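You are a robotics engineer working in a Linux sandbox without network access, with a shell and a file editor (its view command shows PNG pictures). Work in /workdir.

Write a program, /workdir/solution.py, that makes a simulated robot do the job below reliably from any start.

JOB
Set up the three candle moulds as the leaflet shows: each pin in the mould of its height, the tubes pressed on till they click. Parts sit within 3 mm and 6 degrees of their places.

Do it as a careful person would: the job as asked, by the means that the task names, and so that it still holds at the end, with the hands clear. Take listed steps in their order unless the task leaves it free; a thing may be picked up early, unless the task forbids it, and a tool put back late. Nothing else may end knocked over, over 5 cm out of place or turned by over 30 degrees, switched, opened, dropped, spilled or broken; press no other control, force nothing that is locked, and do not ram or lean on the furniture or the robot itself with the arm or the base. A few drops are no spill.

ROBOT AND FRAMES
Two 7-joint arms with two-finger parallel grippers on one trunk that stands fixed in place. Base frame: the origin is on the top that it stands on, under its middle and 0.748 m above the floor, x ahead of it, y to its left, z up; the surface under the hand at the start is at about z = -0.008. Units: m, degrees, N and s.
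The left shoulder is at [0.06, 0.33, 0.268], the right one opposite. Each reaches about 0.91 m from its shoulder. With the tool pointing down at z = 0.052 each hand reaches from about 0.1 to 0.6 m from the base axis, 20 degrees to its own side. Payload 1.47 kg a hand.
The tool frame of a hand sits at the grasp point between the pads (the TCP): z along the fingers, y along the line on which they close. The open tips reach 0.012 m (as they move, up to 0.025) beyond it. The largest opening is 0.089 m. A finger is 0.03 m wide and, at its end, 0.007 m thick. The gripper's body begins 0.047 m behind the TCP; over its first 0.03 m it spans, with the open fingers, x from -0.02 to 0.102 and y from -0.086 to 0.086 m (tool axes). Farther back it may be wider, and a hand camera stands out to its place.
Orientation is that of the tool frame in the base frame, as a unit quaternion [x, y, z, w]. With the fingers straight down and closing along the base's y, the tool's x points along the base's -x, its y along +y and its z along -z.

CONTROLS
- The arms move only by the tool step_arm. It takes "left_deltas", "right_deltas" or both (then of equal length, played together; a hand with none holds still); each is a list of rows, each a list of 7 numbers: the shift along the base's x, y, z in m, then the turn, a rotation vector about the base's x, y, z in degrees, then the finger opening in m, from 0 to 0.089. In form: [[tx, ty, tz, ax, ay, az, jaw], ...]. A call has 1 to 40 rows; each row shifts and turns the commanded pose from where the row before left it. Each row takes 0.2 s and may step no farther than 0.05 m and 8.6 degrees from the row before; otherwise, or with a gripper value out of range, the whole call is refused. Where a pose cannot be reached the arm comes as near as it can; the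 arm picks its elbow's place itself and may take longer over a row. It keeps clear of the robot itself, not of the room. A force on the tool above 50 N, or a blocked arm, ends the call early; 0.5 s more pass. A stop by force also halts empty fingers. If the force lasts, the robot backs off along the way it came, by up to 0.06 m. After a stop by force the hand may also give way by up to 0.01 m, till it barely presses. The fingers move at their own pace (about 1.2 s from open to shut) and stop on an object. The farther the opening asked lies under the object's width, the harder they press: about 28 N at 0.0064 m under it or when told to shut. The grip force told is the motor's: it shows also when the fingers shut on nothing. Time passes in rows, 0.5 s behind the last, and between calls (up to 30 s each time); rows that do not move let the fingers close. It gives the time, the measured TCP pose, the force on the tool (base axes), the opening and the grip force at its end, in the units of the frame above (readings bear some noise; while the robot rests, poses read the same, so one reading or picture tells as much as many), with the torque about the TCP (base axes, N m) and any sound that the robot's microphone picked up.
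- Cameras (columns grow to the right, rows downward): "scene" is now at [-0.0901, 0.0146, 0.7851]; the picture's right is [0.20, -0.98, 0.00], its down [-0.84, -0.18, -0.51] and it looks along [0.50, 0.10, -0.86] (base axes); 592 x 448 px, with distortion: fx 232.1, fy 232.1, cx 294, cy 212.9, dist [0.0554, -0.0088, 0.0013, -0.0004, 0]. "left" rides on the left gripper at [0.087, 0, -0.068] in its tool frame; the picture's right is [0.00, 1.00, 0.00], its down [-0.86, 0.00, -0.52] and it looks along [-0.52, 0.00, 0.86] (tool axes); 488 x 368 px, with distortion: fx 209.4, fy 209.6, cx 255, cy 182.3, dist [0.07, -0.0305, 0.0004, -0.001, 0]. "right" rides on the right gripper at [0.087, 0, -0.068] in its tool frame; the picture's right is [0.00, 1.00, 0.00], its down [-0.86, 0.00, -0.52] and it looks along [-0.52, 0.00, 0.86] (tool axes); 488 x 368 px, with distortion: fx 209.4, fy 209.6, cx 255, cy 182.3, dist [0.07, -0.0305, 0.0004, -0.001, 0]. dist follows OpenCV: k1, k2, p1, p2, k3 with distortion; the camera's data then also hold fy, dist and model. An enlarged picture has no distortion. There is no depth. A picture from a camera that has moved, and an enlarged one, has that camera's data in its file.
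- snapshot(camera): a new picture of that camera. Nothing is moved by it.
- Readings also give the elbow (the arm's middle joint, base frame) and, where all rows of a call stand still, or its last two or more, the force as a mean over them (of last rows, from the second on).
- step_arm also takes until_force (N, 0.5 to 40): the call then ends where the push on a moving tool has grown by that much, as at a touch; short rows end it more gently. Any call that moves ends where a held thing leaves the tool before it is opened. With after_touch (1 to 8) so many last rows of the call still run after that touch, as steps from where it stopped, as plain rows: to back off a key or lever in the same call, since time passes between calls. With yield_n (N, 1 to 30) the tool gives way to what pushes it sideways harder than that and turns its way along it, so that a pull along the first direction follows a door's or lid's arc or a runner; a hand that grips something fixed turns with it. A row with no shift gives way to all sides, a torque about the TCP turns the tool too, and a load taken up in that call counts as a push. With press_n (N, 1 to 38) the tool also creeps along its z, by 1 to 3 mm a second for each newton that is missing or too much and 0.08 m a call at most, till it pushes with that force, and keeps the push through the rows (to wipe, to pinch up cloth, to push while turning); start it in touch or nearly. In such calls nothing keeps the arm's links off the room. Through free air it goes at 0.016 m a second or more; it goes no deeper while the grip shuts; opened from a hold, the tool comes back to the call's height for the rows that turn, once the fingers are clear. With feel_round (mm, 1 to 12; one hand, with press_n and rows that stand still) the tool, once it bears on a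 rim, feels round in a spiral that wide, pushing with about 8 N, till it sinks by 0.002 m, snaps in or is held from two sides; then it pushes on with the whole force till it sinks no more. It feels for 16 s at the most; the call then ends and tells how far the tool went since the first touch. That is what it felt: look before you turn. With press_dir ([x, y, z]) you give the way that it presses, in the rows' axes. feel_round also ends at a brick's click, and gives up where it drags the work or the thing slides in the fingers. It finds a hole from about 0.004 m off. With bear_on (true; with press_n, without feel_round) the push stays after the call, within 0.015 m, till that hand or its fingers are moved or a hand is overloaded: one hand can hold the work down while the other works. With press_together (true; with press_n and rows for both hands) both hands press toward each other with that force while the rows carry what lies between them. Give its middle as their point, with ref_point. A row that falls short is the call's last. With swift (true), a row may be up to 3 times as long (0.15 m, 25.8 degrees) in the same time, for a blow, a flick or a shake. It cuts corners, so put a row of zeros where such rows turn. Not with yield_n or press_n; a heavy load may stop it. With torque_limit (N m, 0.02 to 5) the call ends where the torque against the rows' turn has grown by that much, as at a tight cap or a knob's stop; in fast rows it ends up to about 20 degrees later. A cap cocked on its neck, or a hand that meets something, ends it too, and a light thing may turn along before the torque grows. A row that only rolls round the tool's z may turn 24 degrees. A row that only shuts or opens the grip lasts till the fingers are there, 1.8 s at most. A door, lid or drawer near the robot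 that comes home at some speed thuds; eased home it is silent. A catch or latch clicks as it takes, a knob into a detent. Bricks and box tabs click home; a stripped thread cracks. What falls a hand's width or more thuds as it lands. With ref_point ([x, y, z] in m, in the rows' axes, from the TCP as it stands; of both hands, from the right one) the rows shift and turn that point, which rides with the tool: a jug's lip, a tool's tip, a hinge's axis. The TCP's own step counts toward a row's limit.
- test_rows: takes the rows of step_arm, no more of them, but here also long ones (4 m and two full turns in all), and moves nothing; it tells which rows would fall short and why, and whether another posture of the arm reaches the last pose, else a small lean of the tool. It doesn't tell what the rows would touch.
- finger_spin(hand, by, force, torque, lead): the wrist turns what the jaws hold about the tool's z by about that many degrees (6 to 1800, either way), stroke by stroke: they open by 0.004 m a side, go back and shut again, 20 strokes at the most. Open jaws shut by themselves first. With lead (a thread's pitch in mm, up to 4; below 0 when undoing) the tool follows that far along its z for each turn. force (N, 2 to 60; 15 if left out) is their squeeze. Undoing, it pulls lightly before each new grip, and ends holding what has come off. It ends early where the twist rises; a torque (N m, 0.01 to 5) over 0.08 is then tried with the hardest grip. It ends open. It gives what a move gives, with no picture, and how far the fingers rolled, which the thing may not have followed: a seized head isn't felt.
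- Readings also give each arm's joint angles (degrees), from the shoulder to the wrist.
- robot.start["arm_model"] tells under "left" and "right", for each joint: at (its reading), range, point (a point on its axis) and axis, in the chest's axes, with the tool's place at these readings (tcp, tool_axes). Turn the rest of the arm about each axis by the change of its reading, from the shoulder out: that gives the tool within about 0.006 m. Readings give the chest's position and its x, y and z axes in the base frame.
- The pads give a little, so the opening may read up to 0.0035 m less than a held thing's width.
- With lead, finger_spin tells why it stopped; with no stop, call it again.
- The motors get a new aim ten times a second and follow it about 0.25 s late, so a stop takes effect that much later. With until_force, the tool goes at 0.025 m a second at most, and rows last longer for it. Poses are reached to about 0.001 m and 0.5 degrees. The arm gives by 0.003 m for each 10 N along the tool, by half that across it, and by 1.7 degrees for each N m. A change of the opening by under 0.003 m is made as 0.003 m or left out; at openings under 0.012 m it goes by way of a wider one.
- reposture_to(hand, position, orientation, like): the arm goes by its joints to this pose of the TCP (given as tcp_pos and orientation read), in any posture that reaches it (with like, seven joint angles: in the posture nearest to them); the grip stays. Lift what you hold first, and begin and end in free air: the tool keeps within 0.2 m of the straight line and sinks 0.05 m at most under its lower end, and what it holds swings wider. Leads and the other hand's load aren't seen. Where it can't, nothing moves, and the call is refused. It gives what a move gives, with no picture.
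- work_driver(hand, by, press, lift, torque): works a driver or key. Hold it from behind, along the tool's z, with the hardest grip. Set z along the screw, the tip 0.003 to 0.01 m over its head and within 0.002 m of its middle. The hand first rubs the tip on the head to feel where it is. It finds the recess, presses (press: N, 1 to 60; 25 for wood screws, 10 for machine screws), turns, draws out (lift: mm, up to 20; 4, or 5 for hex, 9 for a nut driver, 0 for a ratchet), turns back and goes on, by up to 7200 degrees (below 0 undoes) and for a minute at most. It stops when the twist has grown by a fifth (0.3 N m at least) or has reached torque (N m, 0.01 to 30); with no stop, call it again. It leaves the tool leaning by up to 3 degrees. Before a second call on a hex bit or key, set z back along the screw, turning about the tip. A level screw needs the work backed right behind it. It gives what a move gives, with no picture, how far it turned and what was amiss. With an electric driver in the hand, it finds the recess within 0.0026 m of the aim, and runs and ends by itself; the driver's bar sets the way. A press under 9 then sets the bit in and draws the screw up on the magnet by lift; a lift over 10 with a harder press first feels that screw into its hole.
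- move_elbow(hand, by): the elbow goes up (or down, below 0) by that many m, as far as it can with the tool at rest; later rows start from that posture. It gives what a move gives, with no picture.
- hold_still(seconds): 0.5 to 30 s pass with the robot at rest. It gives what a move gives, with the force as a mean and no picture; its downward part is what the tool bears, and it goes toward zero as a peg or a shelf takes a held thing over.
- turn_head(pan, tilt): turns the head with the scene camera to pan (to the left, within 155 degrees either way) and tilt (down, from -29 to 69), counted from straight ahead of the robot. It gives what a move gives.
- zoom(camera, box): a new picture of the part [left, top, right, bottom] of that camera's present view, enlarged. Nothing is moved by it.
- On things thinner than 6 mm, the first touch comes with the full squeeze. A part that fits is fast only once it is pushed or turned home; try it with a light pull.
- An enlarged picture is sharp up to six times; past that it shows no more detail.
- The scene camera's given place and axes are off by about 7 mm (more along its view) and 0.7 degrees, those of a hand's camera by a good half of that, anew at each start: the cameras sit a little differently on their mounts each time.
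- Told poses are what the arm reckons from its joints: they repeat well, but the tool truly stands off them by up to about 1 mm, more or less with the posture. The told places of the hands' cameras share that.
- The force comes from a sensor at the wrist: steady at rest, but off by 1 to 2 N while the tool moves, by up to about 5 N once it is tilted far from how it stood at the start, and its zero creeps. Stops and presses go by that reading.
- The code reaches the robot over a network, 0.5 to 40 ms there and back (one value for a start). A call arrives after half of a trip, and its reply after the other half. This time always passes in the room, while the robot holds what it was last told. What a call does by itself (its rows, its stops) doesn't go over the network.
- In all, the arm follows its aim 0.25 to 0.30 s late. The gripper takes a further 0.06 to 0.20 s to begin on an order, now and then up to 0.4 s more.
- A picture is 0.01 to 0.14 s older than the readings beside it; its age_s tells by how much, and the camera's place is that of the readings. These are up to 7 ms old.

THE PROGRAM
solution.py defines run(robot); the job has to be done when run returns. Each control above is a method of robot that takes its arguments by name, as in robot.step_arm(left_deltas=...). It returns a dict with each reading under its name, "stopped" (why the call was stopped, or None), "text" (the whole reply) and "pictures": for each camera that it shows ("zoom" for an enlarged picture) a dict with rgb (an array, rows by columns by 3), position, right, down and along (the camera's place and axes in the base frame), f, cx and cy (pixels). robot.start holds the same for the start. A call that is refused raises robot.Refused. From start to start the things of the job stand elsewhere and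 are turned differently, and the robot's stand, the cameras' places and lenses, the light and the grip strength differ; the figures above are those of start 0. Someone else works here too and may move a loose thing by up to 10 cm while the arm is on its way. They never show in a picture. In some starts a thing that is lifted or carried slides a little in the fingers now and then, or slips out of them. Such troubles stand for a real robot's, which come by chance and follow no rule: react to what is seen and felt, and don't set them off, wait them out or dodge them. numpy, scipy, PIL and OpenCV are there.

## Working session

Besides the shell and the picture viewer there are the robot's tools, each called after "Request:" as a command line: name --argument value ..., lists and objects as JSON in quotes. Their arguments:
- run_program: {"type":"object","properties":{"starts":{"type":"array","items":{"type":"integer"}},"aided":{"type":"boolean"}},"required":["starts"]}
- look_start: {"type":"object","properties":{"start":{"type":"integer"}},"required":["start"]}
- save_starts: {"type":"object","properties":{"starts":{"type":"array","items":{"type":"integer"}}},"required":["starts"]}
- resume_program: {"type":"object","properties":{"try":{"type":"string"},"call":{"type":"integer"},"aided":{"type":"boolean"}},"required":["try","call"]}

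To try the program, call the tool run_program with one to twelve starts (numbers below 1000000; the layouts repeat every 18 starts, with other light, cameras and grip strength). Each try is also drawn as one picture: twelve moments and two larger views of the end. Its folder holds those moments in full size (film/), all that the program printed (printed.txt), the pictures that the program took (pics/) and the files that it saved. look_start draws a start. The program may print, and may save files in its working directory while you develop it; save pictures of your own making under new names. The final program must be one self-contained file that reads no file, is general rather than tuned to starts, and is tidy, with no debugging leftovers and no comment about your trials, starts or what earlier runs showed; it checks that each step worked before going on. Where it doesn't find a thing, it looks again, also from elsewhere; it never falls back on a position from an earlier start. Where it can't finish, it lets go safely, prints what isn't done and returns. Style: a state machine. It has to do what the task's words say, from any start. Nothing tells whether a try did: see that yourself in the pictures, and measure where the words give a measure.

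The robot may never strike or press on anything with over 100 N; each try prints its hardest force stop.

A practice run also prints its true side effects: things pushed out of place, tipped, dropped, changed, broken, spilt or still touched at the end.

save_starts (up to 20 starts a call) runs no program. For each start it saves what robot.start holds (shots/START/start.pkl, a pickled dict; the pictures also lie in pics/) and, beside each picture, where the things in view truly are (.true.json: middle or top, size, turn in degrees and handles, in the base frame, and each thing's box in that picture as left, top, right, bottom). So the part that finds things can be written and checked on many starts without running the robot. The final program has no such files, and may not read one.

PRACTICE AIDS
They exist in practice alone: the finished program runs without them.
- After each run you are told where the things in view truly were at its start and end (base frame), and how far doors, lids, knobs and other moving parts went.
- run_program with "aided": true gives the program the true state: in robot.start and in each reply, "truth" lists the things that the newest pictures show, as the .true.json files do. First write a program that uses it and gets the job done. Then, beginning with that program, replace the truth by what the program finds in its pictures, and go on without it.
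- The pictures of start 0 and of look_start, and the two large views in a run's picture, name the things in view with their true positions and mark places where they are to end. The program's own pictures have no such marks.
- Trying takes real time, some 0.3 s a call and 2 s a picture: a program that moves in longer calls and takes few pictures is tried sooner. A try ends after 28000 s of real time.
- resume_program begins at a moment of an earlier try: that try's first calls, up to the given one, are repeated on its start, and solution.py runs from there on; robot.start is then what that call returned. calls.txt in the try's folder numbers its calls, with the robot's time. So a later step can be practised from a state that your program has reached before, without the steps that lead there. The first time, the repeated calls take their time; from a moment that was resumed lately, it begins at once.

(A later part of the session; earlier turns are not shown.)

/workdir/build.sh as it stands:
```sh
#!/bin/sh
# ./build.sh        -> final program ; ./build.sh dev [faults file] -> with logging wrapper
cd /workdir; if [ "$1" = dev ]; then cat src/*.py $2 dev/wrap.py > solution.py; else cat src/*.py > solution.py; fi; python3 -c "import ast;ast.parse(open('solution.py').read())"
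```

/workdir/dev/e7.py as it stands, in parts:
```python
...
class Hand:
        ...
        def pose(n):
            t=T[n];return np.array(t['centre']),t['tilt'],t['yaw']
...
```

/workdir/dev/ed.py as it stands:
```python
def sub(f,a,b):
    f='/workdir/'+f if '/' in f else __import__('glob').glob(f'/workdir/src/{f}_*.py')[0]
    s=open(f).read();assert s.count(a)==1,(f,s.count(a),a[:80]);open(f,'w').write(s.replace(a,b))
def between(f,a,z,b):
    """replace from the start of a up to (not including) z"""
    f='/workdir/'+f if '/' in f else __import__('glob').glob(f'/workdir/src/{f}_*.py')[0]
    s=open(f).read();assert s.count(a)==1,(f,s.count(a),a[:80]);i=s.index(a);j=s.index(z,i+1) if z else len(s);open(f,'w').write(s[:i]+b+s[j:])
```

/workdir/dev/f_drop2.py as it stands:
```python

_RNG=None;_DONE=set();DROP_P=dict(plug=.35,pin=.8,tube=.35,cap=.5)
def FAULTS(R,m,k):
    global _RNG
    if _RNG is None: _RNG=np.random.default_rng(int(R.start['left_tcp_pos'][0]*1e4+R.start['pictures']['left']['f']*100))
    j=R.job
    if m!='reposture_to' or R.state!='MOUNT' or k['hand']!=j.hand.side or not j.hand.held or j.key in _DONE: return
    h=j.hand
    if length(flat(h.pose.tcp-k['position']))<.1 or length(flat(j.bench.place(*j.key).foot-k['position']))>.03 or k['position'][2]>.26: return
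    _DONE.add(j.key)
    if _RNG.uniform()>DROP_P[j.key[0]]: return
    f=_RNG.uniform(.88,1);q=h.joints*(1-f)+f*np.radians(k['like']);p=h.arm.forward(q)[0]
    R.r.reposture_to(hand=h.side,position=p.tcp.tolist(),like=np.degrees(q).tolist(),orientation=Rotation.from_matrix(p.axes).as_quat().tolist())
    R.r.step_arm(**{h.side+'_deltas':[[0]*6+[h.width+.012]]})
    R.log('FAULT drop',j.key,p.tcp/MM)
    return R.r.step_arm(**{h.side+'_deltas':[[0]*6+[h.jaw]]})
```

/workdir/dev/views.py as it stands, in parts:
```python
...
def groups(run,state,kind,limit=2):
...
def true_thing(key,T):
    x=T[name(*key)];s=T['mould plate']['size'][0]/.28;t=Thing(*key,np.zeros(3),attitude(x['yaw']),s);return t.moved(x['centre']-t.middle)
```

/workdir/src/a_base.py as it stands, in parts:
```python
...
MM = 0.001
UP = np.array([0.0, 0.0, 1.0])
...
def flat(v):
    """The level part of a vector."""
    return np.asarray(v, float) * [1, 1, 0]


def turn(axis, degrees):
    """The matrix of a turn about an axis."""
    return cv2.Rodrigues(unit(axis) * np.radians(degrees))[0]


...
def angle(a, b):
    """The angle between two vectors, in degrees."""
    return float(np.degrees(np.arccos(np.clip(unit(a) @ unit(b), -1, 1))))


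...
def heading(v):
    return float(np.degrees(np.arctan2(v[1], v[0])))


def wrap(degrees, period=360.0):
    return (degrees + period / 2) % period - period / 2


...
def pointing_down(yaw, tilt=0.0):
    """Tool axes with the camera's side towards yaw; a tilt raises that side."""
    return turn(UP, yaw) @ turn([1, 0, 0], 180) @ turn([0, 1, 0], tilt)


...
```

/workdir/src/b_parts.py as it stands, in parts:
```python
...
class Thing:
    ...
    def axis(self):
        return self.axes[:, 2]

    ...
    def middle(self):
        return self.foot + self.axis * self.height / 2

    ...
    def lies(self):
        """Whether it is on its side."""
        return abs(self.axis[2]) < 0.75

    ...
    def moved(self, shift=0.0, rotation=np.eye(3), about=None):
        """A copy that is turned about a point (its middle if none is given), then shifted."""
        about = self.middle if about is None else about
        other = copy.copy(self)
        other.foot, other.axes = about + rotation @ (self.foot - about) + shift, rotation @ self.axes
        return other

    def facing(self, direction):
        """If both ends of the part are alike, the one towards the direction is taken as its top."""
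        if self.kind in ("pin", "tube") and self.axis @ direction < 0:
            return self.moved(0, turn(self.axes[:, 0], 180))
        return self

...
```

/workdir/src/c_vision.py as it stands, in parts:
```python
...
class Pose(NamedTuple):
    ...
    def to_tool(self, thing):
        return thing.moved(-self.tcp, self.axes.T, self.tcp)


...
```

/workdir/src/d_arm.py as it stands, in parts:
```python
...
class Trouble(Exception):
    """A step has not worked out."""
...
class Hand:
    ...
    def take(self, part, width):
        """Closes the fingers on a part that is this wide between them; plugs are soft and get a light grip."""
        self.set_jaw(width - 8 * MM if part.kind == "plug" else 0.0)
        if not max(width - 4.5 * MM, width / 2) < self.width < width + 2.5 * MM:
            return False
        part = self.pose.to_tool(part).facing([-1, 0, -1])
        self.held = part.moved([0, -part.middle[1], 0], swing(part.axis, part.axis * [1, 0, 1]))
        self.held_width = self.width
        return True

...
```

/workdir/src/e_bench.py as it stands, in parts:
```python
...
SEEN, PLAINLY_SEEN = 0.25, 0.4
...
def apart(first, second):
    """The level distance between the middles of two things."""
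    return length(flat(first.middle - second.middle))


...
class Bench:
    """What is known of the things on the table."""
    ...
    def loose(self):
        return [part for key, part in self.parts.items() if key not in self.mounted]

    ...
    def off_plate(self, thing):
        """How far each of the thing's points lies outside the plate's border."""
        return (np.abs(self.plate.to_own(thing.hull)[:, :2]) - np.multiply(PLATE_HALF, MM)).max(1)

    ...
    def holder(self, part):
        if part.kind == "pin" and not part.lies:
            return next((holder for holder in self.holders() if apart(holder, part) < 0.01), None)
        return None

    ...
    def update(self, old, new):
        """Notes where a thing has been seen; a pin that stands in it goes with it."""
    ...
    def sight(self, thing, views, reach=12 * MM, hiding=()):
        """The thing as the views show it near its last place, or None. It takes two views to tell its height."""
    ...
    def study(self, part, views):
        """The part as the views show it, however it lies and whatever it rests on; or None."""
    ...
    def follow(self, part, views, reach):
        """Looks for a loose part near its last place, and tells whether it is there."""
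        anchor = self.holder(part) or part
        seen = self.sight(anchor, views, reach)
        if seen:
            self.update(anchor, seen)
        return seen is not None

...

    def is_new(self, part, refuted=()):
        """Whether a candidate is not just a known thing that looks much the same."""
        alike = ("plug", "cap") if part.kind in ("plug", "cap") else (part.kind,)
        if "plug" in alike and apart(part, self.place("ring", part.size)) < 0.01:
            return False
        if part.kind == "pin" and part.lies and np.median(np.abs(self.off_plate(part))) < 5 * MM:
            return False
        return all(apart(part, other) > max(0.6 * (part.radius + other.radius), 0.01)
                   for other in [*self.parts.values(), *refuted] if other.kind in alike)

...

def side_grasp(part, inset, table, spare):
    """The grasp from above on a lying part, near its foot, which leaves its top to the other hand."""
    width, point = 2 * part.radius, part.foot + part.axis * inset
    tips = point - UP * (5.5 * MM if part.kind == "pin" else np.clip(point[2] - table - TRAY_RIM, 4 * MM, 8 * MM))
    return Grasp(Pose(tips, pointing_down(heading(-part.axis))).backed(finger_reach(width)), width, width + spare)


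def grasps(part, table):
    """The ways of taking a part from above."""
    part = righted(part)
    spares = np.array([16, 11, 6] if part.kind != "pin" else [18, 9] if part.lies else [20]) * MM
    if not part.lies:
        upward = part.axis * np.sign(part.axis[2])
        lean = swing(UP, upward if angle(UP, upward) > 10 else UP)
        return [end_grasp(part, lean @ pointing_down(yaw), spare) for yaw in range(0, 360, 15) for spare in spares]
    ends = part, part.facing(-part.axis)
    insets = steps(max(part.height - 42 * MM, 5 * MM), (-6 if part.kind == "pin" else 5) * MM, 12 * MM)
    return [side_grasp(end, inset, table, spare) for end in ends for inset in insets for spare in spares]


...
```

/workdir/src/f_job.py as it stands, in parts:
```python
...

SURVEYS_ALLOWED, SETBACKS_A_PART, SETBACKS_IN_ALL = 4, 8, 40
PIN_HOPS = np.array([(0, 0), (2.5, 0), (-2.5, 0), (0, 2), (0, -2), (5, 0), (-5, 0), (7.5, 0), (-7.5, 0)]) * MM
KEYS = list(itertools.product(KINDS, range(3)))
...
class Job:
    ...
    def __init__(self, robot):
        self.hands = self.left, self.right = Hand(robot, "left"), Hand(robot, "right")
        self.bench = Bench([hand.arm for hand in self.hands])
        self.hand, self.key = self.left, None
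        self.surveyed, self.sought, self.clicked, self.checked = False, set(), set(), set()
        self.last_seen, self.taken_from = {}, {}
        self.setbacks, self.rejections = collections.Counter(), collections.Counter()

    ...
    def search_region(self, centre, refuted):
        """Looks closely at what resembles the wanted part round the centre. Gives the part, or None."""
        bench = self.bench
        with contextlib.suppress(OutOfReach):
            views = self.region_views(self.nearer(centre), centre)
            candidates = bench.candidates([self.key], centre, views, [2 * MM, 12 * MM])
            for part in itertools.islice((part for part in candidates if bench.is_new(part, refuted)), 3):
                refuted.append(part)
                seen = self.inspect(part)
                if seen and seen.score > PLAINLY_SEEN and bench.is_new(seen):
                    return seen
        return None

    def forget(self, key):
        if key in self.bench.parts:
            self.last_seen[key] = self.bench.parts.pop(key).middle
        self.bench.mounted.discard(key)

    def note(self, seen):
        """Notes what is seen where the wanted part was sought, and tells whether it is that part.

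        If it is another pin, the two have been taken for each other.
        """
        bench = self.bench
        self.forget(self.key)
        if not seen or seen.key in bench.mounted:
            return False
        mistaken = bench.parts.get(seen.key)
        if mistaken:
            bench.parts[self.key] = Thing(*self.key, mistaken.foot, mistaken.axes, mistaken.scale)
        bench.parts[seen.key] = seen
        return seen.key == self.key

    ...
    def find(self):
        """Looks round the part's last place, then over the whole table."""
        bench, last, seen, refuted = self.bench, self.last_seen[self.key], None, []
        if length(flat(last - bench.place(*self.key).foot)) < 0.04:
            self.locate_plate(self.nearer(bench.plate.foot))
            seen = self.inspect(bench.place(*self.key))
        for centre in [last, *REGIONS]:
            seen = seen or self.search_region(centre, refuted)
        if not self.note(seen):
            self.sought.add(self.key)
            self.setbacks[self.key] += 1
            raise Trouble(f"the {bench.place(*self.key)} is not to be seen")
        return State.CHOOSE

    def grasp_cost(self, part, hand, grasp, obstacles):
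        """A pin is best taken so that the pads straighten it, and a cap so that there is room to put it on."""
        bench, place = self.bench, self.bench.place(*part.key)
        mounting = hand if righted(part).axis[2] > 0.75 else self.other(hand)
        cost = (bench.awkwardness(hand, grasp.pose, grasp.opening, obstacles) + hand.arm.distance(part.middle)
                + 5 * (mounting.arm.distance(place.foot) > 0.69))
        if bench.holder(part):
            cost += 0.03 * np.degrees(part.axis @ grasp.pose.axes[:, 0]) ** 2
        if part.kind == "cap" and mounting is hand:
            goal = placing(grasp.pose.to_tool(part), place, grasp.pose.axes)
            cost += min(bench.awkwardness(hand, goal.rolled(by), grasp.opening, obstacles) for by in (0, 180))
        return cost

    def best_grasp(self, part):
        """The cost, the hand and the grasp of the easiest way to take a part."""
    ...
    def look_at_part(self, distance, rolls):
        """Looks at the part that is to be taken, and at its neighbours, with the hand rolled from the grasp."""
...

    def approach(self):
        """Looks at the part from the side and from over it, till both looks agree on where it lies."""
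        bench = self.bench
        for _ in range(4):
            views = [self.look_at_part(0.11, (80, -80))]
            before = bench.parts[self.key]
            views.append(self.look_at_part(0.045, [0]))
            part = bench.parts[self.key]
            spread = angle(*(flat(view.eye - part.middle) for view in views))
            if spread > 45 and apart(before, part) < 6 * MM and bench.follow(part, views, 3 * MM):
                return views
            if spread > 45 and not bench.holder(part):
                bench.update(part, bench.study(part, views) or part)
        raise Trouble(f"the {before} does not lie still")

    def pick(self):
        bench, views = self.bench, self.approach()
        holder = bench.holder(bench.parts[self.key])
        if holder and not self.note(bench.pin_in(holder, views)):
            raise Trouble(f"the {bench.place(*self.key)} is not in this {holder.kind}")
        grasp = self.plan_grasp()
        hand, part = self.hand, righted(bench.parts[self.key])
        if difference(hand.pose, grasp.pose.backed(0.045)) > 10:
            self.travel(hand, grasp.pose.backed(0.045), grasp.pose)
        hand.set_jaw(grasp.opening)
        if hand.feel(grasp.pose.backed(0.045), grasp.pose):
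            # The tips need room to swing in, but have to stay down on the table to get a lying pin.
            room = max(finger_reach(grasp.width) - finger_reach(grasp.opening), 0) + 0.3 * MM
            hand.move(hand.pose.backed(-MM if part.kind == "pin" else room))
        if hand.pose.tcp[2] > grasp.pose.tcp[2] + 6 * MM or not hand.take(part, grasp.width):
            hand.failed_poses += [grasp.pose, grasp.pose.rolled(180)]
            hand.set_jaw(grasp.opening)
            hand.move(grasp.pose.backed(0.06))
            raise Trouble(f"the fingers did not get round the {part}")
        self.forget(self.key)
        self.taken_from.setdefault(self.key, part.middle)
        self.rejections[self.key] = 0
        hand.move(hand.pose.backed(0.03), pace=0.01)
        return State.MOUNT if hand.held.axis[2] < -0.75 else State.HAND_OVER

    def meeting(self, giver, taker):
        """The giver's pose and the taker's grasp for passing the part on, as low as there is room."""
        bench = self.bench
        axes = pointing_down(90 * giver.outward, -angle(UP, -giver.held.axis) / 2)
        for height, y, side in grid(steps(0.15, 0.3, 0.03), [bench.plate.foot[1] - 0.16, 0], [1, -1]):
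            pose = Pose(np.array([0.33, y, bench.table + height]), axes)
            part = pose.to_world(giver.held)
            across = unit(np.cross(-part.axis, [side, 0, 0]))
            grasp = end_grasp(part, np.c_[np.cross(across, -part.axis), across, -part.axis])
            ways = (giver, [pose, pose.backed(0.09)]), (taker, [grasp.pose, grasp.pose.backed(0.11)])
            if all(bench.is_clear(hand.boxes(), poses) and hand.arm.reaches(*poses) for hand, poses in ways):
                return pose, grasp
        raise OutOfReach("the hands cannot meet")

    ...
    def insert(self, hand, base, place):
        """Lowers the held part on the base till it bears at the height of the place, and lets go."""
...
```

```bash
cd /workdir && dev/L 039_start122 656 745 175 | grep "large cap\|==\|PRINT\|FAULT" | cut -c1-175 | head -40; dev/L 039_start122 800 930 175 | grep "large cap\|==\|PRINT\|FAULT" | cut -c1-150 | grep -v "^ load" | head -40; grep -n "large cap" runs/039_start122/log.txt | head -8 | cut -c1-160
```

```text
== PICK ('cap' 1) t 1253.7 cpu 239
 sight large cap [239.8 -96.3 -0.6] tilt 179.7 sc 0.39 err [-0.2 0.7 -3.6] ttilt 0 spinerr 1.9 moved [0.1 1.9 -0.1]
== MOUNT ('cap' 1) t 1272.0 cpu 244
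== VERIFY ('cap' 1) t 1290.2 cpu 246
== PICK ('cap' 2) t 1295.3 cpu 249
 sight large cap [242.4 -100.3 -0.4] tilt 179.9 sc 0.29 err [2.4 -3.3 -3.4] ttilt 0 spinerr -3.7 moved [2.6 -3.9 0.1]
 sight large cap [239.5 -100.9 -0.4] tilt 179.8 sc 0.30 err [-0.5 -3.9 -3.4] ttilt 0 spinerr 20.3 moved [-2.9 -0.7 0. ]
 sight large cap [242.3 -99.9 -0.3] tilt 179.7 sc 0.30 err [2.3 -2.9 -3.3] ttilt 0 spinerr -36.2 moved [2.8 1.1 0.1]
 sight large cap [237. -99.2 -0.2] tilt 179.7 sc 0.27 err [-3. -2.2 -3.2] ttilt 0 spinerr 69.4 moved [-5.3 0.6 0.1]
 sight large cap [240.5 -97. 2.8] tilt 177.3 sc 0.29 err [0.5 -0. -0.2] ttilt 0 spinerr -11.2 moved [3.4 2.2 3. ]
== HAND_OVER ('cap' 2) t 1316.2 cpu 253
 load large cap [240. -97.3 30.9] tilt 179.6 sc 0.33 err [0. -0.3 -2.1] ttilt 0 spinerr -10.2 in tool [-0.2 0.2 13.6] [-0. -0.2]
 load large cap [329.7 -67.4 201.5] tilt 90.9 sc 0.44 err [-0.3 0.6 -0.5] ttilt 90 spinerr -1.5 in tool [-0.4 -0.1 12.8] [0.8 -0.1]
 load large cap [329.7 -66.6 201.5] tilt 90.5 sc 0.44 err [-0.3 1.4 -0.5] ttilt 90 spinerr -0.9 in tool [-0.3 -0. 13.6] [0.5 -0.2]
== MOUNT ('cap' 2) t 1337.2 cpu 253
 load large cap [327.5 64. 138.6] tilt 1.4 sc 0.42 err [-0.5 1. 0.6] ttilt 179 spinerr 19.8 in tool [-0.4 0.1 26.5] [1.1 0.4]
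 load large cap [327.7 63.7 116.4] tilt 0.2 sc 0.42 err [-0.3 1.7 0.4] ttilt 179 spinerr 24.9 in tool [-0.6 -0.1 26.5] [0.8 0.6]
 load large cap [327.2 64.5 96.5] tilt 0.1 sc 0.43 err [0.2 1.5 0.5] ttilt 179 spinerr 24.3 in tool [-0.8 -0.1 27. ] [1.1 0.6]
 load large cap [323.6 62.7 96.8] tilt 1.4 sc 0.44 err [-0.4 0.7 0.8] ttilt 179 spinerr 23.9 in tool [-0.4 -0. 26.4] [2.5 0.5]
== PICK ('cap' 2) t 1437.2 cpu 258
 sight large cap [240.1 -96.9 3.5] tilt 4.4 sc 0.42 err [0.1 0.1 0.5] ttilt 180 spinerr 3.0 moved [-0.5 -0. -0.2]
 sight large cap [240.5 -96. 3.3] tilt 4.9 sc 0.46 err [0.5 1. 0.3] ttilt 180 spinerr 3.2 moved [0.4 0.9 -0.2]
 sight large cap [240.1 -96.9 2.2] tilt 4.9 sc 0.44 err [0.1 0.1 -0.8] ttilt 180 spinerr 2.6 moved [-0.4 -0.9 -1.1]
== MOUNT ('cap' 2) t 1464.3 cpu 263
PRINT Setback in MOUNT: the large cap has missed its pin.
== LET_GO ('cap' 2) t 1479.2 cpu 265
== PICK ('cap' 2) t 1492.0 cpu 266
 sight large cap [241.7 -93.6 -0.6] tilt 2.5 sc 0.41 err [0.7 0.4 -3.6] ttilt 180 spinerr -0.7 moved [0.6 3.2 -0. ]
 sight large cap [241.2 -95.2 -0.5] tilt 2.3 sc 0.42 err [0.2 -1.2 -3.5] ttilt 180 spinerr -15.3 moved [-0.5 -1.6 0.1]
 sight large cap [240.9 -93.9 2.3] tilt 4.3 sc 0.44 err [-0.1 0.1 -0.7] ttilt 180 spinerr -15.1 moved [-0.3 1.4 2.8]
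== MOUNT ('cap' 2) t 1511.5 cpu 271
PRINT Setback in MOUNT: the large cap has missed its pin.
== LET_GO ('cap' 2) t 1526.5 cpu 273
== PICK ('cap' 2) t 1539.7 cpu 274
 sight large cap [238.4 -97. -0.5] tilt 13.5 sc 0.34 err [-1.6 0. -3.5] ttilt 180 spinerr 10.9 moved [-1.3 0.2 -0. ]
 sight large cap [241. -93.8 -0.4] tilt 13.4 sc 0.34 err [1. 3.2 -3.4] ttilt 180 spinerr 17.3 moved [2.6 3.2 0.1]
 sight large cap [240.4 -97.1 -1.2] tilt 5.8 sc 0.43 err [0.4 -0.1 -4.2] ttilt 180 spinerr -0.2 moved [-0.7 -3.3 -0.8]
== MOUNT ('cap' 2) t 1563.4 cpu 279
== VERIFY ('cap' 2) t 1593.1 cpu 281
 study large cap [326. 58.9 91.6] tilt 179.4 sc 0.77 err [0. -0.1 0.6] ttilt 180 spinerr -0.5
PRINT Setback in VERIFY: the large cap is not in its place.
== LET_GO ('cap' 2) t 1598.2 cpu 284
== PICK ('cap' 2) t 1601.2 cpu 285
 sight large cap [326.3 59. 91.3] tilt 179.7 sc 0.64 err [0.3 0. 0.3] ttilt 180 spinerr -0.2 moved [0.2 0.2 -0.3]
 sight large cap [325.9 59.3 91. ] tilt 179.8 sc 0.71 err [-0.1 0.3 0. ] ttilt 180 spinerr 10.9 moved [-0.4 0.2 -0.3]
 sight large cap [326. 59.2 91. ] tilt 179.8 sc 0.68 err [-0. 0.2 -0. ] ttilt 180 spinerr -0.2 moved [0.1 -0.1 -0.1]
== HAND_OVER ('cap' 2) t 1625.8 cpu 287
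== MOUNT ('cap' 2) t 1647.5 cpu 288
64:    cand large cap [240.8 -97.5   1.6] tilt 176.6 sc 0.54 err [ 0.8 -0.5 -1.4] ttilt 0 spinerr -0.2 new
333:    sight large cap [238.9 -97.    0.7] tilt 178.9 sc 0.48 err [-1.1 -0.  -2.3] ttilt 0 spinerr 16.6 moved [-2.   0.5 -0.9]
400:    sight large cap [239.  -97.4   0.3] tilt 177.5 sc 0.49 err [-1.  -0.4 -2.7] ttilt 0 spinerr 12.7 moved [ 0.1 -0.3 -0.4]
608:    sight large cap [239.5 -96.5   0.3] tilt 177.7 sc 0.36 err [-0.5  0.5 -2.7] ttilt 0 spinerr -3.5 moved [ 0.5  0.8 -0. ]
803:    sight large cap [239.  -97.5   0.4] tilt 178.2 sc 0.49 err [-1.  -0.5 -2.6] ttilt 0 spinerr -15.1 moved [-0.4 -1.   0.1]
824:    sight large cap [239.6 -97.6   0.3] tilt 178.6 sc 0.41 err [-0.4 -0.6 -2.7] ttilt 0 spinerr -1.1 moved [ 0.6 -0.1 -0. ]
833:    sight large cap [239.7 -97.6   0.3] tilt 178.8 sc 0.40 err [-0.3 -0.6 -2.7] ttilt 0 spinerr 30.0 moved [ 0.1 -0.  -0. ]
842:    sight large cap [239.9 -97.7   0.3] tilt 179.0 sc 0.40 err [-0.1 -0.7 -2.7] ttilt 0 spinerr -2.7 moved [ 0.1 -0.1 -0. ]
```

```bash
cd /workdir && cat > /tmp/e.py <<'E'
import sys; sys.path.insert(0,'dev')
from ed import *
between('f','''    def approach(self):''','''    def pick(self):''','''    def approach(self):
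        """Looks at the part from the side and from over it, till both looks agree on where and how it lies."""
        bench = self.bench
        for least_spread, most_apart in ((45, 6 * MM), (45, 9 * MM), (25, 12 * MM), (0, 12 * MM)):
            views = [self.look_at_part(0.11, (80, -80))]
            before = bench.parts[self.key]
            views.append(self.look_at_part(0.045, [0]))
            part = bench.parts[self.key]
            if angle(*(flat(view.eye - part.middle) for view in views)) < least_spread:
                continue
            if not bench.holder(part):
                bench.update(part, bench.study(part, views) or part)
            if apart(before, part) < most_apart and bench.follow(bench.parts[self.key], views, 3 * MM):
                return views
        raise Trouble(f"the {before} does not lie still")

''')
# phantoms
sub('e','''        if part.kind == "pin" and part.lies and np.median(np.abs(self.off_plate(part))) < 5 * MM:
            return False
''','''        if part.kind == "pin" and part.lies and self.is_edge(part):
            return False
''')
sub('e','''    def is_new(self''','''    def is_edge(self, pin):
        """Whether what looks like a lying pin runs along the border of the plate or the side of a tube."""
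        aslant = abs(wrap(heading(pin.axis) - heading(self.plate.axes[:, 0]), 90))
        return (aslant < 5 and np.median(np.abs(self.off_plate(pin))) < 5 * MM
                or any(apart(pin, tube) < 1.4 * tube.radius and abs(pin.axis @ tube.axis) > 0.98
                       for tube in self.loose() if tube.kind == "tube"))

    def is_new(self''')
sub('f','''                if seen and seen.score > PLAINLY_SEEN and bench.is_new(seen):''','''                if seen and seen.score > PLAINLY_SEEN and bench.is_new(seen) and self.best_grasp(seen)[0] < HOPELESS:''')
sub('f','''SURVEYS_ALLOWED, SETBACKS_A_PART, SETBACKS_IN_ALL = 4, 8, 40
''','''SURVEYS_ALLOWED, SETBACKS_A_PART, SETBACKS_IN_ALL = 4, 10, 40
HOPELESS = 60  # The cost of a grasp that is not worth trying.
''')
# reversed grasp on pins
sub('e','''    return [side_grasp(end, inset, table, spare) for end in ends for inset in insets for spare in spares]
''','''    places = [(inset, 0) for inset in insets] + [(inset, 180) for inset in insets[-2:] if part.kind == "pin"]
    return [side_grasp(end, *place, table, spare) for end in ends for place in places for spare in spares]
''')
sub('e','''def side_grasp(part, inset, table, spare):
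    """The grasp from above on a lying part, near its foot, which leaves its top to the other hand."""''','''def side_grasp(part, inset, roll, table, spare):
    """The grasp from above on a lying part, near its foot, which leaves its top to the other hand.

    With no roll the camera is beyond the foot.
    """''')
sub('e','''pointing_down(heading(-part.axis))).backed''','''pointing_down(heading(-part.axis) + roll)).backed''')
sub('d','''        part = self.pose.to_tool(part).facing([-1, 0, -1])
''','''        part = self.pose.to_tool(part)
        part = part.facing([1 if part.middle[0] > 0.015 else -1, 0, -1])
''')
sub('f','''        axes = pointing_down(90 * giver.outward, -angle(UP, -giver.held.axis) / 2)
''','''        way = -1 if giver.held.axis[0] > 0.5 else 1
        axes = pointing_down(90 * way * giver.outward, -way * angle(UP, -giver.held.axis) / 2)
''')
sub('f','''        if part.kind == "cap" and mounting is hand:''','''        if part.lies and (part.middle - grasp.pose.tcp) @ grasp.pose.axes[:, 0] > 0.015:
            cost += 0.7
        if part.kind == "cap" and mounting is hand:''')
sub('f','''        """A pin is best taken so that the pads straighten it, and a cap so that there is room to put it on."""''','''        """How awkward a grasp is, with what is to follow.

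        A standing pin is best taken so that the pads straighten it, a lying one so that it points
        away from the camera, and a cap so that there is room to put it on.
        """''')
E
python /tmp/e.py; sed -n 1,88p src/a_base.py
cat > /tmp/t.py <<'E'
import sys,time; sys.path.insert(0,'dev')
from views import *
for run in sys.argv[1:]:
  for kind in ('cap','plug'):
    seen=set()
    for key,views,T,ns in groups(run,'PICK',kind):
        if key in seen or len(views)<2: continue
        seen.add(key)
        t=true_thing(key,T)
        b=Bench([]);b.parts={};b.table=t.foot[2]-0.004
        out=[]
        for flip in (0,180):
            g=t.moved(0,turn(t.axes[:,0],flip));t0=time.time()
            s=b.study(g,views);n=b.sight(g,views)
            out.append('%s near %.2f -> tilt %.0f sc %.2f err %s'%(flip,n.score if n else 0,angle(s.axis,UP),s.score,(s.middle-t.middle)*1000) if s else 'None')
        print(run,key,*out,'%.1fs'%(time.time()-t0),sep=' | ')
E
python /tmp/t.py 039_start122 039_start120 039_start121 039_start123 > /tmp/o1 & python /tmp/t.py 038_start107 038_start108 038_start109 038_start110 > /tmp/o2; wait; cat /tmp/o1 /tmp/o2
```

```text
"""Sets up three candle moulds on their plate: plugs, pins, tubes, caps.

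The parts are found by matching their outlines to the edges in the hand
cameras' pictures. A state machine takes one part after the other from where
it lies to its place, and looks again before and after every contact.
"""
import collections
import contextlib
import copy
import enum
import functools
import itertools
from typing import NamedTuple

import cv2
import numpy as np
from scipy.spatial import cKDTree
from scipy.spatial.transform import Rotation

MM = 0.001
UP = np.array([0.0, 0.0, 1.0])


# ---------------------------------------------------------------- geometry

def length(v):
    return float(np.linalg.norm(v))


def unit(v):
    return np.asarray(v, float) / max(length(v), 1e-12)


def flat(v):
    """The level part of a vector."""
    return np.asarray(v, float) * [1, 1, 0]


def turn(axis, degrees):
    """The matrix of a turn about an axis."""
    return cv2.Rodrigues(unit(axis) * np.radians(degrees))[0]


def rotation_vector(matrix):
    return Rotation.from_matrix(matrix).as_rotvec()


def angle(a, b):
    """The angle between two vectors, in degrees."""
    return float(np.degrees(np.arccos(np.clip(unit(a) @ unit(b), -1, 1))))


def turn_between(first, second):
    """The turn from one set of axes to another, as a rotation vector in degrees."""
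    return np.degrees(rotation_vector(second @ first.T))


def swing(a, b):
    """The shortest turn that takes direction a to direction b."""
    return turn(np.cross(a, b), angle(a, b))


def heading(v):
    return float(np.degrees(np.arctan2(v[1], v[0])))


def wrap(degrees, period=360.0):
    return (degrees + period / 2) % period - period / 2


def attitude(yaw, lean=0.0):
    """Axes whose z leans from upright towards the heading yaw."""
    return turn(UP, yaw) @ turn([0, 1, 0], lean)


def pointing_down(yaw, tilt=0.0):
    """Tool axes with the camera's side towards yaw; a tilt raises that side."""
    return turn(UP, yaw) @ turn([1, 0, 0], 180) @ turn([0, 1, 0], tilt)


def grid(*axes):
    """All combinations of the values given for each coordinate, one a row."""
    return np.stack(np.meshgrid(*axes, indexing="ij"), -1).reshape(-1, len(axes)).astype(float)


def steps(low, high, step):
    """Even steps from low to high, none longer than step."""
    return np.linspace(low, high, int(np.ceil(abs(high - low) / step - 1e-9)) + 1)
039_start122 | ('cap', 1) | 0 near 0.72 -> tilt 1 sc 0.72 err [0.3 0.  0.6] | 180 near 0.31 -> tilt 1 sc 0.72 err [0.3 0.  0.6] | 0.8s
039_start122 | ('cap', 2) | 0 near 0.69 -> tilt 0 sc 0.69 err [ 0.1 -0.6 -0.5] | 180 near 0.30 -> tilt 0 sc 0.69 err [ 0.1 -0.6 -0.5] | 0.8s
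039_start122 | ('plug', 0) | 0 near 0.62 -> tilt 1 sc 0.62 err [-0.1  0.   0.4] | 180 near 0.31 -> tilt 1 sc 0.65 err [-0.1  0.   0.4] | 0.6s
039_start122 | ('plug', 1) | 0 near 0.76 -> tilt 0 sc 0.76 err [-0.   0.1  0.7] | 180 near 0.41 -> tilt 0 sc 0.77 err [-0.   0.1  0.7] | 0.7s
039_start122 | ('plug', 2) | 0 near 0.72 -> tilt 0 sc 0.72 err [ 0.  -0.3  0.7] | 180 near 0.43 -> tilt 0 sc 0.71 err [ 0.  -0.3  0.7] | 0.8s
039_start120 | ('cap', 1) | 0 near 0.75 -> tilt 1 sc 0.75 err [-0.2 -1.1 -0.3] | 180 near 0.34 -> tilt 1 sc 0.75 err [-0.2 -1.1 -0.3] | 0.7s
039_start120 | ('cap', 2) | 0 near 0.70 -> tilt 0 sc 0.70 err [0.7 0.4 0.3] | 180 near 0.40 -> tilt 0 sc 0.70 err [0.7 0.4 0.3] | 0.9s
039_start120 | ('plug', 0) | 0 near 0.71 -> tilt 0 sc 0.71 err [-0.9 -0.4  0. ] | 180 near 0.47 -> tilt 0 sc 0.72 err [-0.9 -0.4  0. ] | 0.8s
039_start120 | ('plug', 1) | 0 near 0.73 -> tilt 0 sc 0.73 err [-0.9 -0.5 -0.1] | 180 near 0.39 -> tilt 0 sc 0.74 err [-0.9 -0.5 -0.1] | 0.8s
039_start120 | ('plug', 2) | 0 near 0.67 -> tilt 0 sc 0.67 err [-0.8 -0.5  0. ] | 180 near 0.38 -> tilt 0 sc 0.68 err [-0.8 -0.5  0. ] | 0.7s
039_start121 | ('cap', 0) | 0 near 0.70 -> tilt 1 sc 0.70 err [-0.3 -0.4 -0.3] | 180 near 0.32 -> tilt 1 sc 0.70 err [-0.3 -0.4 -0.4] | 0.8s
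039_start121 | ('cap', 1) | 0 near 0.72 -> tilt 1 sc 0.72 err [ 0.1  0.3 -0. ] | 180 near 0.31 -> tilt 1 sc 0.72 err [ 0.1  0.3 -0. ] | 0.8s
039_start121 | ('plug', 0) | 0 near 0.62 -> tilt 1 sc 0.62 err [0.2 1.1 0.2] | 180 near 0.38 -> tilt 0 sc 0.61 err [0.2 1.1 0.2] | 0.7s
039_start121 | ('plug', 2) | 0 near 0.71 -> tilt 0 sc 0.71 err [0.1 1.  1.4] | 180 near 0.35 -> tilt 0 sc 0.72 err [0.1 1.  1.4] | 0.8s
039_start121 | ('plug', 1) | 0 near 0.73 -> tilt 1 sc 0.73 err [1.1 0.3 0.4] | 180 near 0.40 -> tilt 1 sc 0.74 err [1.1 0.3 0.4] | 0.7s
039_start123 | ('cap', 0) | 0 near 0.70 -> tilt 1 sc 0.70 err [0.2 0.4 0.1] | 180 near 0.32 -> tilt 1 sc 0.70 err [0.2 0.4 0.1] | 0.9s
039_start123 | ('cap', 1) | 0 near 0.73 -> tilt 1 sc 0.73 err [-0.  -0.4  0. ] | 180 near 0.31 -> tilt 1 sc 0.73 err [-0.  -0.4  0. ] | 0.9s
039_start123 | ('cap', 2) | 0 near 0.71 -> tilt 1 sc 0.71 err [-0.9  0.3 -0.2] | 180 near 0.34 -> tilt 1 sc 0.71 err [-0.9  0.3 -0.2] | 0.9s
039_start123 | ('plug', 0) | 0 near 0.68 -> tilt 0 sc 0.68 err [ 0.3 -0.3  0.3] | 180 near 0.35 -> tilt 0 sc 0.67 err [ 0.3 -0.3  0.3] | 0.6s
039_start123 | ('plug', 1) | 0 near 0.68 -> tilt 0 sc 0.68 err [-0.2 -0.1 -0.1] | 180 near 0.37 -> tilt 0 sc 0.68 err [-0.2 -0.1 -0.1] | 0.7s
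039_start123 | ('plug', 2) | 0 near 0.72 -> tilt 0 sc 0.72 err [ 0.2  0.4 -0.3] | 180 near 0.44 -> tilt 0 sc 0.71 err [ 0.2  0.4 -0.3] | 0.8s
038_start107 | ('cap', 0) | 0 near 0.67 -> tilt 0 sc 0.67 err [-1.2 -0.2 -0.2] | 180 near 0.27 -> tilt 0 sc 0.67 err [-1.2 -0.2 -0.2] | 0.8s
038_start107 | ('cap', 1) | 0 near 0.73 -> tilt 1 sc 0.73 err [-0.9 -0.2 -0.1] | 180 near 0.33 -> tilt 1 sc 0.73 err [-0.9 -0.2 -0.1] | 0.9s
038_start107 | ('cap', 2) | 0 near 0.67 -> tilt 1 sc 0.67 err [ 0.2 -0.1  1.3] | 180 near 0.29 -> tilt 1 sc 0.67 err [ 0.2 -0.1  1.4] | 0.9s
038_start107 | ('plug', 1) | 0 near 0.75 -> tilt 0 sc 0.75 err [-0.1 -0.3  0.5] | 180 near 0.40 -> tilt 0 sc 0.75 err [-0.1 -0.3  0.5] | 0.7s
038_start107 | ('plug', 0) | 0 near 0.65 -> tilt 0 sc 0.65 err [-0.3 -0.9  0.5] | 180 near 0.31 -> tilt 0 sc 0.67 err [-0.3 -0.9  0.5] | 0.7s
038_start107 | ('plug', 2) | 0 near 0.70 -> tilt 0 sc 0.70 err [-0.3 -0.   0.8] | 180 near 0.39 -> tilt 0 sc 0.69 err [-0.3 -0.1  0.8] | 0.8s
038_start108 | ('cap', 0) | 0 near 0.66 -> tilt 2 sc 0.66 err [1.3 1.1 1.8] | 180 near 0.31 -> tilt 2 sc 0.67 err [1.4 1.1 1.8] | 0.9s
038_start108 | ('cap', 1) | 0 near 0.69 -> tilt 1 sc 0.69 err [ 1.   1.7 -0.2] | 180 near 0.29 -> tilt 1 sc 0.69 err [ 1.   1.7 -0.3] | 0.9s
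038_start108 | ('cap', 2) | 0 near 0.70 -> tilt 1 sc 0.70 err [-0.2  0.4 -0. ] | 180 near 0.33 -> tilt 1 sc 0.70 err [-0.2  0.4 -0. ] | 0.9s
038_start108 | ('plug', 0) | 0 near 0.64 -> tilt 1 sc 0.64 err [-0.2  0.3 -0.1] | 180 near 0.27 -> tilt 1 sc 0.67 err [-0.2  0.3 -0.1] | 0.7s
038_start108 | ('plug', 1) | 0 near 0.66 -> tilt 0 sc 0.66 err [ 0.1 -0.2  0.5] | 180 near 0.36 -> tilt 0 sc 0.66 err [ 0.1 -0.2  0.5] | 0.8s
038_start108 | ('plug', 2) | 0 near 0.70 -> tilt 1 sc 0.70 err [0.3 0.1 0.1] | 180 near 0.32 -> tilt 0 sc 0.69 err [0.2 0.  0.1] | 0.7s
038_start109 | ('cap', 0) | 0 near 0.71 -> tilt 0 sc 0.71 err [ 0.5  0.  -0.2] | 180 near 0.32 -> tilt 0 sc 0.71 err [ 0.5  0.  -0.2] | 0.8s
038_start109 | ('cap', 1) | 0 near 0.74 -> tilt 0 sc 0.74 err [ 0.4 -0.4 -0.1] | 180 near 0.32 -> tilt 0 sc 0.75 err [ 0.4 -0.4  0. ] | 0.9s
038_start109 | ('cap', 2) | 0 near 0.73 -> tilt 0 sc 0.73 err [ 0.5 -0.3 -0.3] | 180 near 0.33 -> tilt 1 sc 0.73 err [ 0.5 -0.3 -0.3] | 0.8s
038_start109 | ('plug', 1) | 0 near 0.72 -> tilt 1 sc 0.72 err [-0.   0.6  0.9] | 180 near 0.44 -> tilt 1 sc 0.73 err [-0.   0.6  0.9] | 0.7s
038_start109 | ('plug', 0) | 0 near 0.72 -> tilt 1 sc 0.72 err [0.3 0.4 0.8] | 180 near 0.45 -> tilt 1 sc 0.71 err [0.3 0.4 0.8] | 0.7s
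038_start109 | ('plug', 2) | 0 near 0.66 -> tilt 1 sc 0.66 err [-0.1  0.3  0.7] | 180 near 0.38 -> tilt 1 sc 0.67 err [-0.1  0.3  0.7] | 0.8s
038_start110 | ('cap', 1) | 0 near 0.69 -> tilt 1 sc 0.69 err [-0.1 -0.3  0.8] | 180 near 0.33 -> tilt 1 sc 0.69 err [-0.1 -0.3  0.8] | 0.9s
038_start110 | ('cap', 2) | 0 near 0.65 -> tilt 1 sc 0.65 err [-0.2 -0.2  0.3] | 180 near 0.31 -> tilt 1 sc 0.65 err [-0.3 -0.2  0.3] | 0.8s
038_start110 | ('cap', 0) | 0 near 0.62 -> tilt 1 sc 0.62 err [-0.2  0.2  0.4] | 180 near 0.27 -> tilt 2 sc 0.62 err [-0.2  0.2  0.5] | 0.8s
038_start110 | ('plug', 0) | 0 near 0.67 -> tilt 0 sc 0.67 err [-0.7 -0.4 -0.1] | 180 near 0.38 -> tilt 0 sc 0.68 err [-0.7 -0.4 -0.1] | 0.7s
038_start110 | ('plug', 1) | 0 near 0.72 -> tilt 1 sc 0.72 err [ 0.2 -0.4 -0.2] | 180 near 0.40 -> tilt 1 sc 0.72 err [ 0.2 -0.4 -0.2] | 0.8s
038_start110 | ('plug', 2) | 0 near 0.67 -> tilt 0 sc 0.67 err [ 0.1 -0.1  0.4] | 180 near 0.51 -> tilt 0 sc 0.66 err [ 0.1 -0.1  0.3] | 0.8s
```

```bash
cd /workdir && cat > /tmp/e.py <<'E'
import sys; sys.path.insert(0,'dev')
from ed import *
sub('f',''' and self.best_grasp(seen)[0] < HOPELESS:''',''' and self.best_grasp(seen)[0] < np.inf:''')
sub('f','''HOPELESS = 60  # The cost of a grasp that is not worth trying.
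''','')
sub('f','''        self.last_seen, self.taken_from = {}, {}
''','''        self.last_seen, self.taken_from, self.vanished = {}, {}, []
''')
sub('f','''            self.forget(self.key)
            raise Trouble(f"the {part} is not where it was")''','''            self.forget(self.key)
            self.vanished.append(part)
            raise Trouble(f"the {part} is not where it was")''')
sub('f','''        """Looks round the part's last place, then over the whole table."""
        bench, last, seen, refuted = self.bench, self.last_seen[self.key], None, []
''','''        """Looks round the part's last place, then over the whole table. What has twice vanished from a spot is not it."""
        bench, last, seen = self.bench, self.last_seen[self.key], None
        refuted = [first for first, second in itertools.combinations(self.vanished, 2) if apart(first, second) < 0.02]
''')
E
python /tmp/e.py; python dev/lint.py; dev/L 039_start123 329 500 150 | grep "large pin\|==\|PRINT\|FAULT\|cost\|TOUCH\| w 0.0" | grep -v cand | cut -c1-150 | head -90
```

```text
attrs never read set()
unknown attrs set()
long lines [] total 1907
 #329 720.6 l repo [430.7 121.7 165.3] yaw -15 [28 -4 1 132 0 51 14] F [-0.4 0.0 -0.5] w 0.0/23 
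PRINT Setback in MOUNT: the large pin slipped out of the left hand.
== LET_GO ('pin' 2) t 720.6 cpu 180
 #330 721.8 l step [430.4 121.8 200.1] yaw -15 F [-0.5 0.0 -1.1] w 0.0/23 
== FIND ('pin' 2) t 721.8 cpu 180
 #331 723.9 l repo [386.6 197.9 322.5] yaw 62 [18 -23 -2 124 11 82 76] F [-0.5 -0.2 -0.7] w 0.0/22 
 study large pin [496.6 100.6 -2. ] tilt 92.0 sc 0.58 err [-0.4 2.6 -2. ] ttilt 90
== PICK ('pin' 2) t 783.5 cpu 221
 grasp cost 13.60 spare 9
 sight large pin [471.7 70.2 -1.9] tilt 92.0 sc 0.48 err [-25.3 -27.8 -1.9] ttilt 90 moved [-24.9 -30.4 0.1]
 grasp cost 5.57 spare 18
 sight large pin [477.6 82. -1.9] tilt 91.7 sc 0.32 err [-19.4 -16. -1.9] ttilt 90 moved [5.9 11.8 -0. ]
 study large pin [475.5 74.5 4.8] tilt 89.7 sc 0.52 err [-21.5 -23.5 4.8] ttilt 90
 grasp cost 5.23 spare 9
 sight large pin NOT SEEN moved 
PRINT Setback in PICK: the large pin is not where it was.
== LET_GO ('pin' 2) t 805.8 cpu 227
== FIND ('pin' 2) t 807.6 cpu 227
 study large pin [496.3 99.7 0.2] tilt 92.5 sc 0.47 err [-0.7 1.7 0.2] ttilt 90
== PICK ('pin' 2) t 855.4 cpu 261
 grasp cost 11.01 spare 9
 sight large pin [473.9 73. 0.5] tilt 92.5 sc 0.54 err [-23.1 -25. 0.5] ttilt 90 moved [-22.3 -26.6 0.3]
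 grasp cost 5.96 spare 9
 sight large pin [477.7 82.8 0.1] tilt 92.8 sc 0.38 err [-19.3 -15.2 0.1] ttilt 90 moved [3.8 9.7 -0.4]
 study large pin [475.1 74.4 2.8] tilt 87.9 sc 0.43 err [-21.9 -23.6 2.8] ttilt 90
 grasp cost 6.95 spare 18
 sight large pin [492.8 98.4 2.8] tilt 88.1 sc 0.44 err [-4.2 0.4 2.8] ttilt 90 moved [17.7 24.1 -0. ]
 grasp cost 7.99 spare 9
 sight large pin [495.7 101.4 2.8] tilt 88.0 sc 0.52 err [-1.3 3.4 2.8] ttilt 90 moved [2.9 3. 0. ]
 sight large pin [495.8 98.8 2.9] tilt 87.6 sc 0.45 err [-1.2 0.8 2.9] ttilt 90 moved [0.1 -2.7 0.1]
 grasp cost 8.90 spare 9
 #395 896.4 l step [492.4 152.3 25.5] yaw 94 F [-0.2 -0.1 2.0] w 0.0/22 
PRINT Setback in PICK: the fingers did not get round the large pin.
== LET_GO ('pin' 2) t 898.6 cpu 269
== PICK ('pin' 2) t 900.2 cpu 269
 grasp cost 8.99 spare 9
 sight large pin [496. 100.8 3. ] tilt 87.4 sc 0.42 err [-4. 2.8 3. ] ttilt 90 moved [0.2 2. 0.1]
 grasp cost 8.77 spare 9
 sight large pin [496.7 97.6 2.8] tilt 87.7 sc 0.37 err [-3.3 -0.4 2.8] ttilt 90 moved [0.7 -3.2 -0.3]
 sight large pin [496.6 98.8 2.2] tilt 89.1 sc 0.57 err [-3.4 0.8 2.2] ttilt 90 moved [-0. 1.2 -0.6]
 grasp cost 10.35 spare 9
 #410 926.3 r step [493.7 153.5 24.7] yaw 94 F [0.5 0.3 1.0] w 0.0/22 row 1 (right hand): the held thing left the tool; the commanded pose is no 
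PRINT Setback in PICK: the fingers did not get round the large pin.
== LET_GO ('pin' 2) t 928.4 cpu 272
== PICK ('pin' 2) t 930.0 cpu 272
 grasp cost 12.71 spare 9
 sight large pin [473.8 71.9 2.2] tilt 89.0 sc 0.58 err [-25.2 -26.1 2.2] ttilt 90 moved [-22.8 -26.9 0.1]
 grasp cost 6.26 spare 18
 sight large pin [495. 95.1 2.4] tilt 88.7 sc 0.43 err [-4. -2.9 2.4] ttilt 90 moved [21.2 23.2 0.2]
 study large pin [497.8 97.6 0.7] tilt 90.4 sc 0.50 err [-1.2 -0.4 0.7] ttilt 90
 grasp cost 14.60 spare 9
 sight large pin [473.5 72.9 0.7] tilt 90.4 sc 0.58 err [-25.5 -25.1 0.7] ttilt 90 moved [-24.2 -24.7 0. ]
 grasp cost 6.56 spare 18
 sight large pin [497.8 96.9 0.7] tilt 90.1 sc 0.46 err [-1.2 -1.1 0.7] ttilt 90 moved [24.3 24. -0. ]
 study large pin [497.8 98.2 0.6] tilt 91.0 sc 0.47 err [-1.2 0.2 0.6] ttilt 90
 grasp cost 14.97 spare 9
 sight large pin [473.1 71.1 0.6] tilt 90.9 sc 0.54 err [-25.9 -26.9 0.6] ttilt 90 moved [-24.7 -27.1 0. ]
 grasp cost 5.84 spare 18
 sight large pin [497.6 98.2 0.6] tilt 90.9 sc 0.45 err [-1.4 0.2 0.6] ttilt 90 moved [24.5 27.1 -0. ]
 study large pin [498.1 97.4 0.7] tilt 91.4 sc 0.56 err [-0.9 -0.6 0.7] ttilt 90
 grasp cost 15.33 spare 9
 sight large pin [498.2 97.4 0.6] tilt 91.7 sc 0.41 err [-0.8 -0.6 0.6] ttilt 90 moved [0.1 -0. -0. ]
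 grasp cost 15.54 spare 9
 sight large pin [498.2 98.1 0.6] tilt 92.0 sc 0.61 err [-0.8 0.1 0.6] ttilt 90 moved [0. 0.7 -0.1]
 sight large pin [498.2 97.7 0.7] tilt 92.6 sc 0.54 err [-0.8 -0.3 0.7] ttilt 90 moved [0. -0.4 0.1]
 grasp cost 15.44 spare 9
 #451 1005.0 l step? [500.7 53.6 37.7] yaw -86 F [-0.6 -0.2 -0.3] w 12.7/0 TOUCH 
PRINT Setback in PICK: the fingers did not get round the large pin.
== LET_GO ('pin' 2) t 1006.8 cpu 292
== PICK ('pin' 2) t 1008.3 cpu 292
 grasp cost 15.60 spare 9
 sight large pin [472.5 74.6 0.9] tilt 92.5 sc 0.42 err [-26.5 -23.4 0.9] ttilt 90 moved [-25.7 -23.1 0.2]
 grasp cost 5.80 spare 18
 sight large pin [498.4 95.1 0.9] tilt 92.2 sc 0.59 err [-0.6 -2.9 0.9] ttilt 90 moved [25.9 20.4 0.1]
 study large pin [498.5 99.3 0.1] tilt 89.5 sc 0.47 err [-0.5 1.3 0.1] ttilt 90
 grasp cost 14.96 spare 9
 sight large pin [472.5 70.8 0.1] tilt 89.7 sc 0.57 err [-26.5 -27.2 0.1] ttilt 90 moved [-26. -28.5 0. ]
 grasp cost 6.10 spare 18
 sight large pin [496.5 97.9 0.2] tilt 89.3 sc 0.46 err [-2.5 -0.1 0.2] ttilt 90 moved [24. 27.2 0.1]
 study large pin [497.2 96.7 -1.1] tilt 90.4 sc 0.48 err [-1.8 -1.3 -1.1] ttilt 90
 grasp cost 15.55 spare 9
 sight large pin [472.7 73.2 -1.1] tilt 90.2 sc 0.56 err [-26.3 -24.8 -1.1] ttilt 90 moved [-24.5 -23.5 -0. ]
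 grasp cost 7.12 spare 18
 sight large pin [497.2 97.3 -1.1] tilt 89.6 sc 0.47 err [-1.8 -0.7 -1.1] ttilt 90 moved [24.5 24.1 0. ]
 study large pin [497.3 97.7 -1.4] tilt 90.2 sc 0.48 err [-1.7 -0.3 -1.4] ttilt 90
 grasp cost 15.69 spare 9
 sight large pin [471.5 70.3 -1.4] tilt 90.3 sc 0.51 err [-27.5 -27.7 -1.4] ttilt 90 moved [-25.8 -27.3 -0. ]
 grasp cost 5.91 spare 18
 sight large pin [499.5 99.7 -1.5] tilt 90.5 sc 0.59 err [0.5 1.7 -1.5] ttilt 90 moved [28. 29.4 -0.1]
 study large pin [499.1 100. -0.7] tilt 88.0 sc 0.52 err [0.1 2. -0.7] ttilt 90
```

```bash
cd /workdir && ./build.sh dev dev/f_drop2.py
```

```text
(no output)
```

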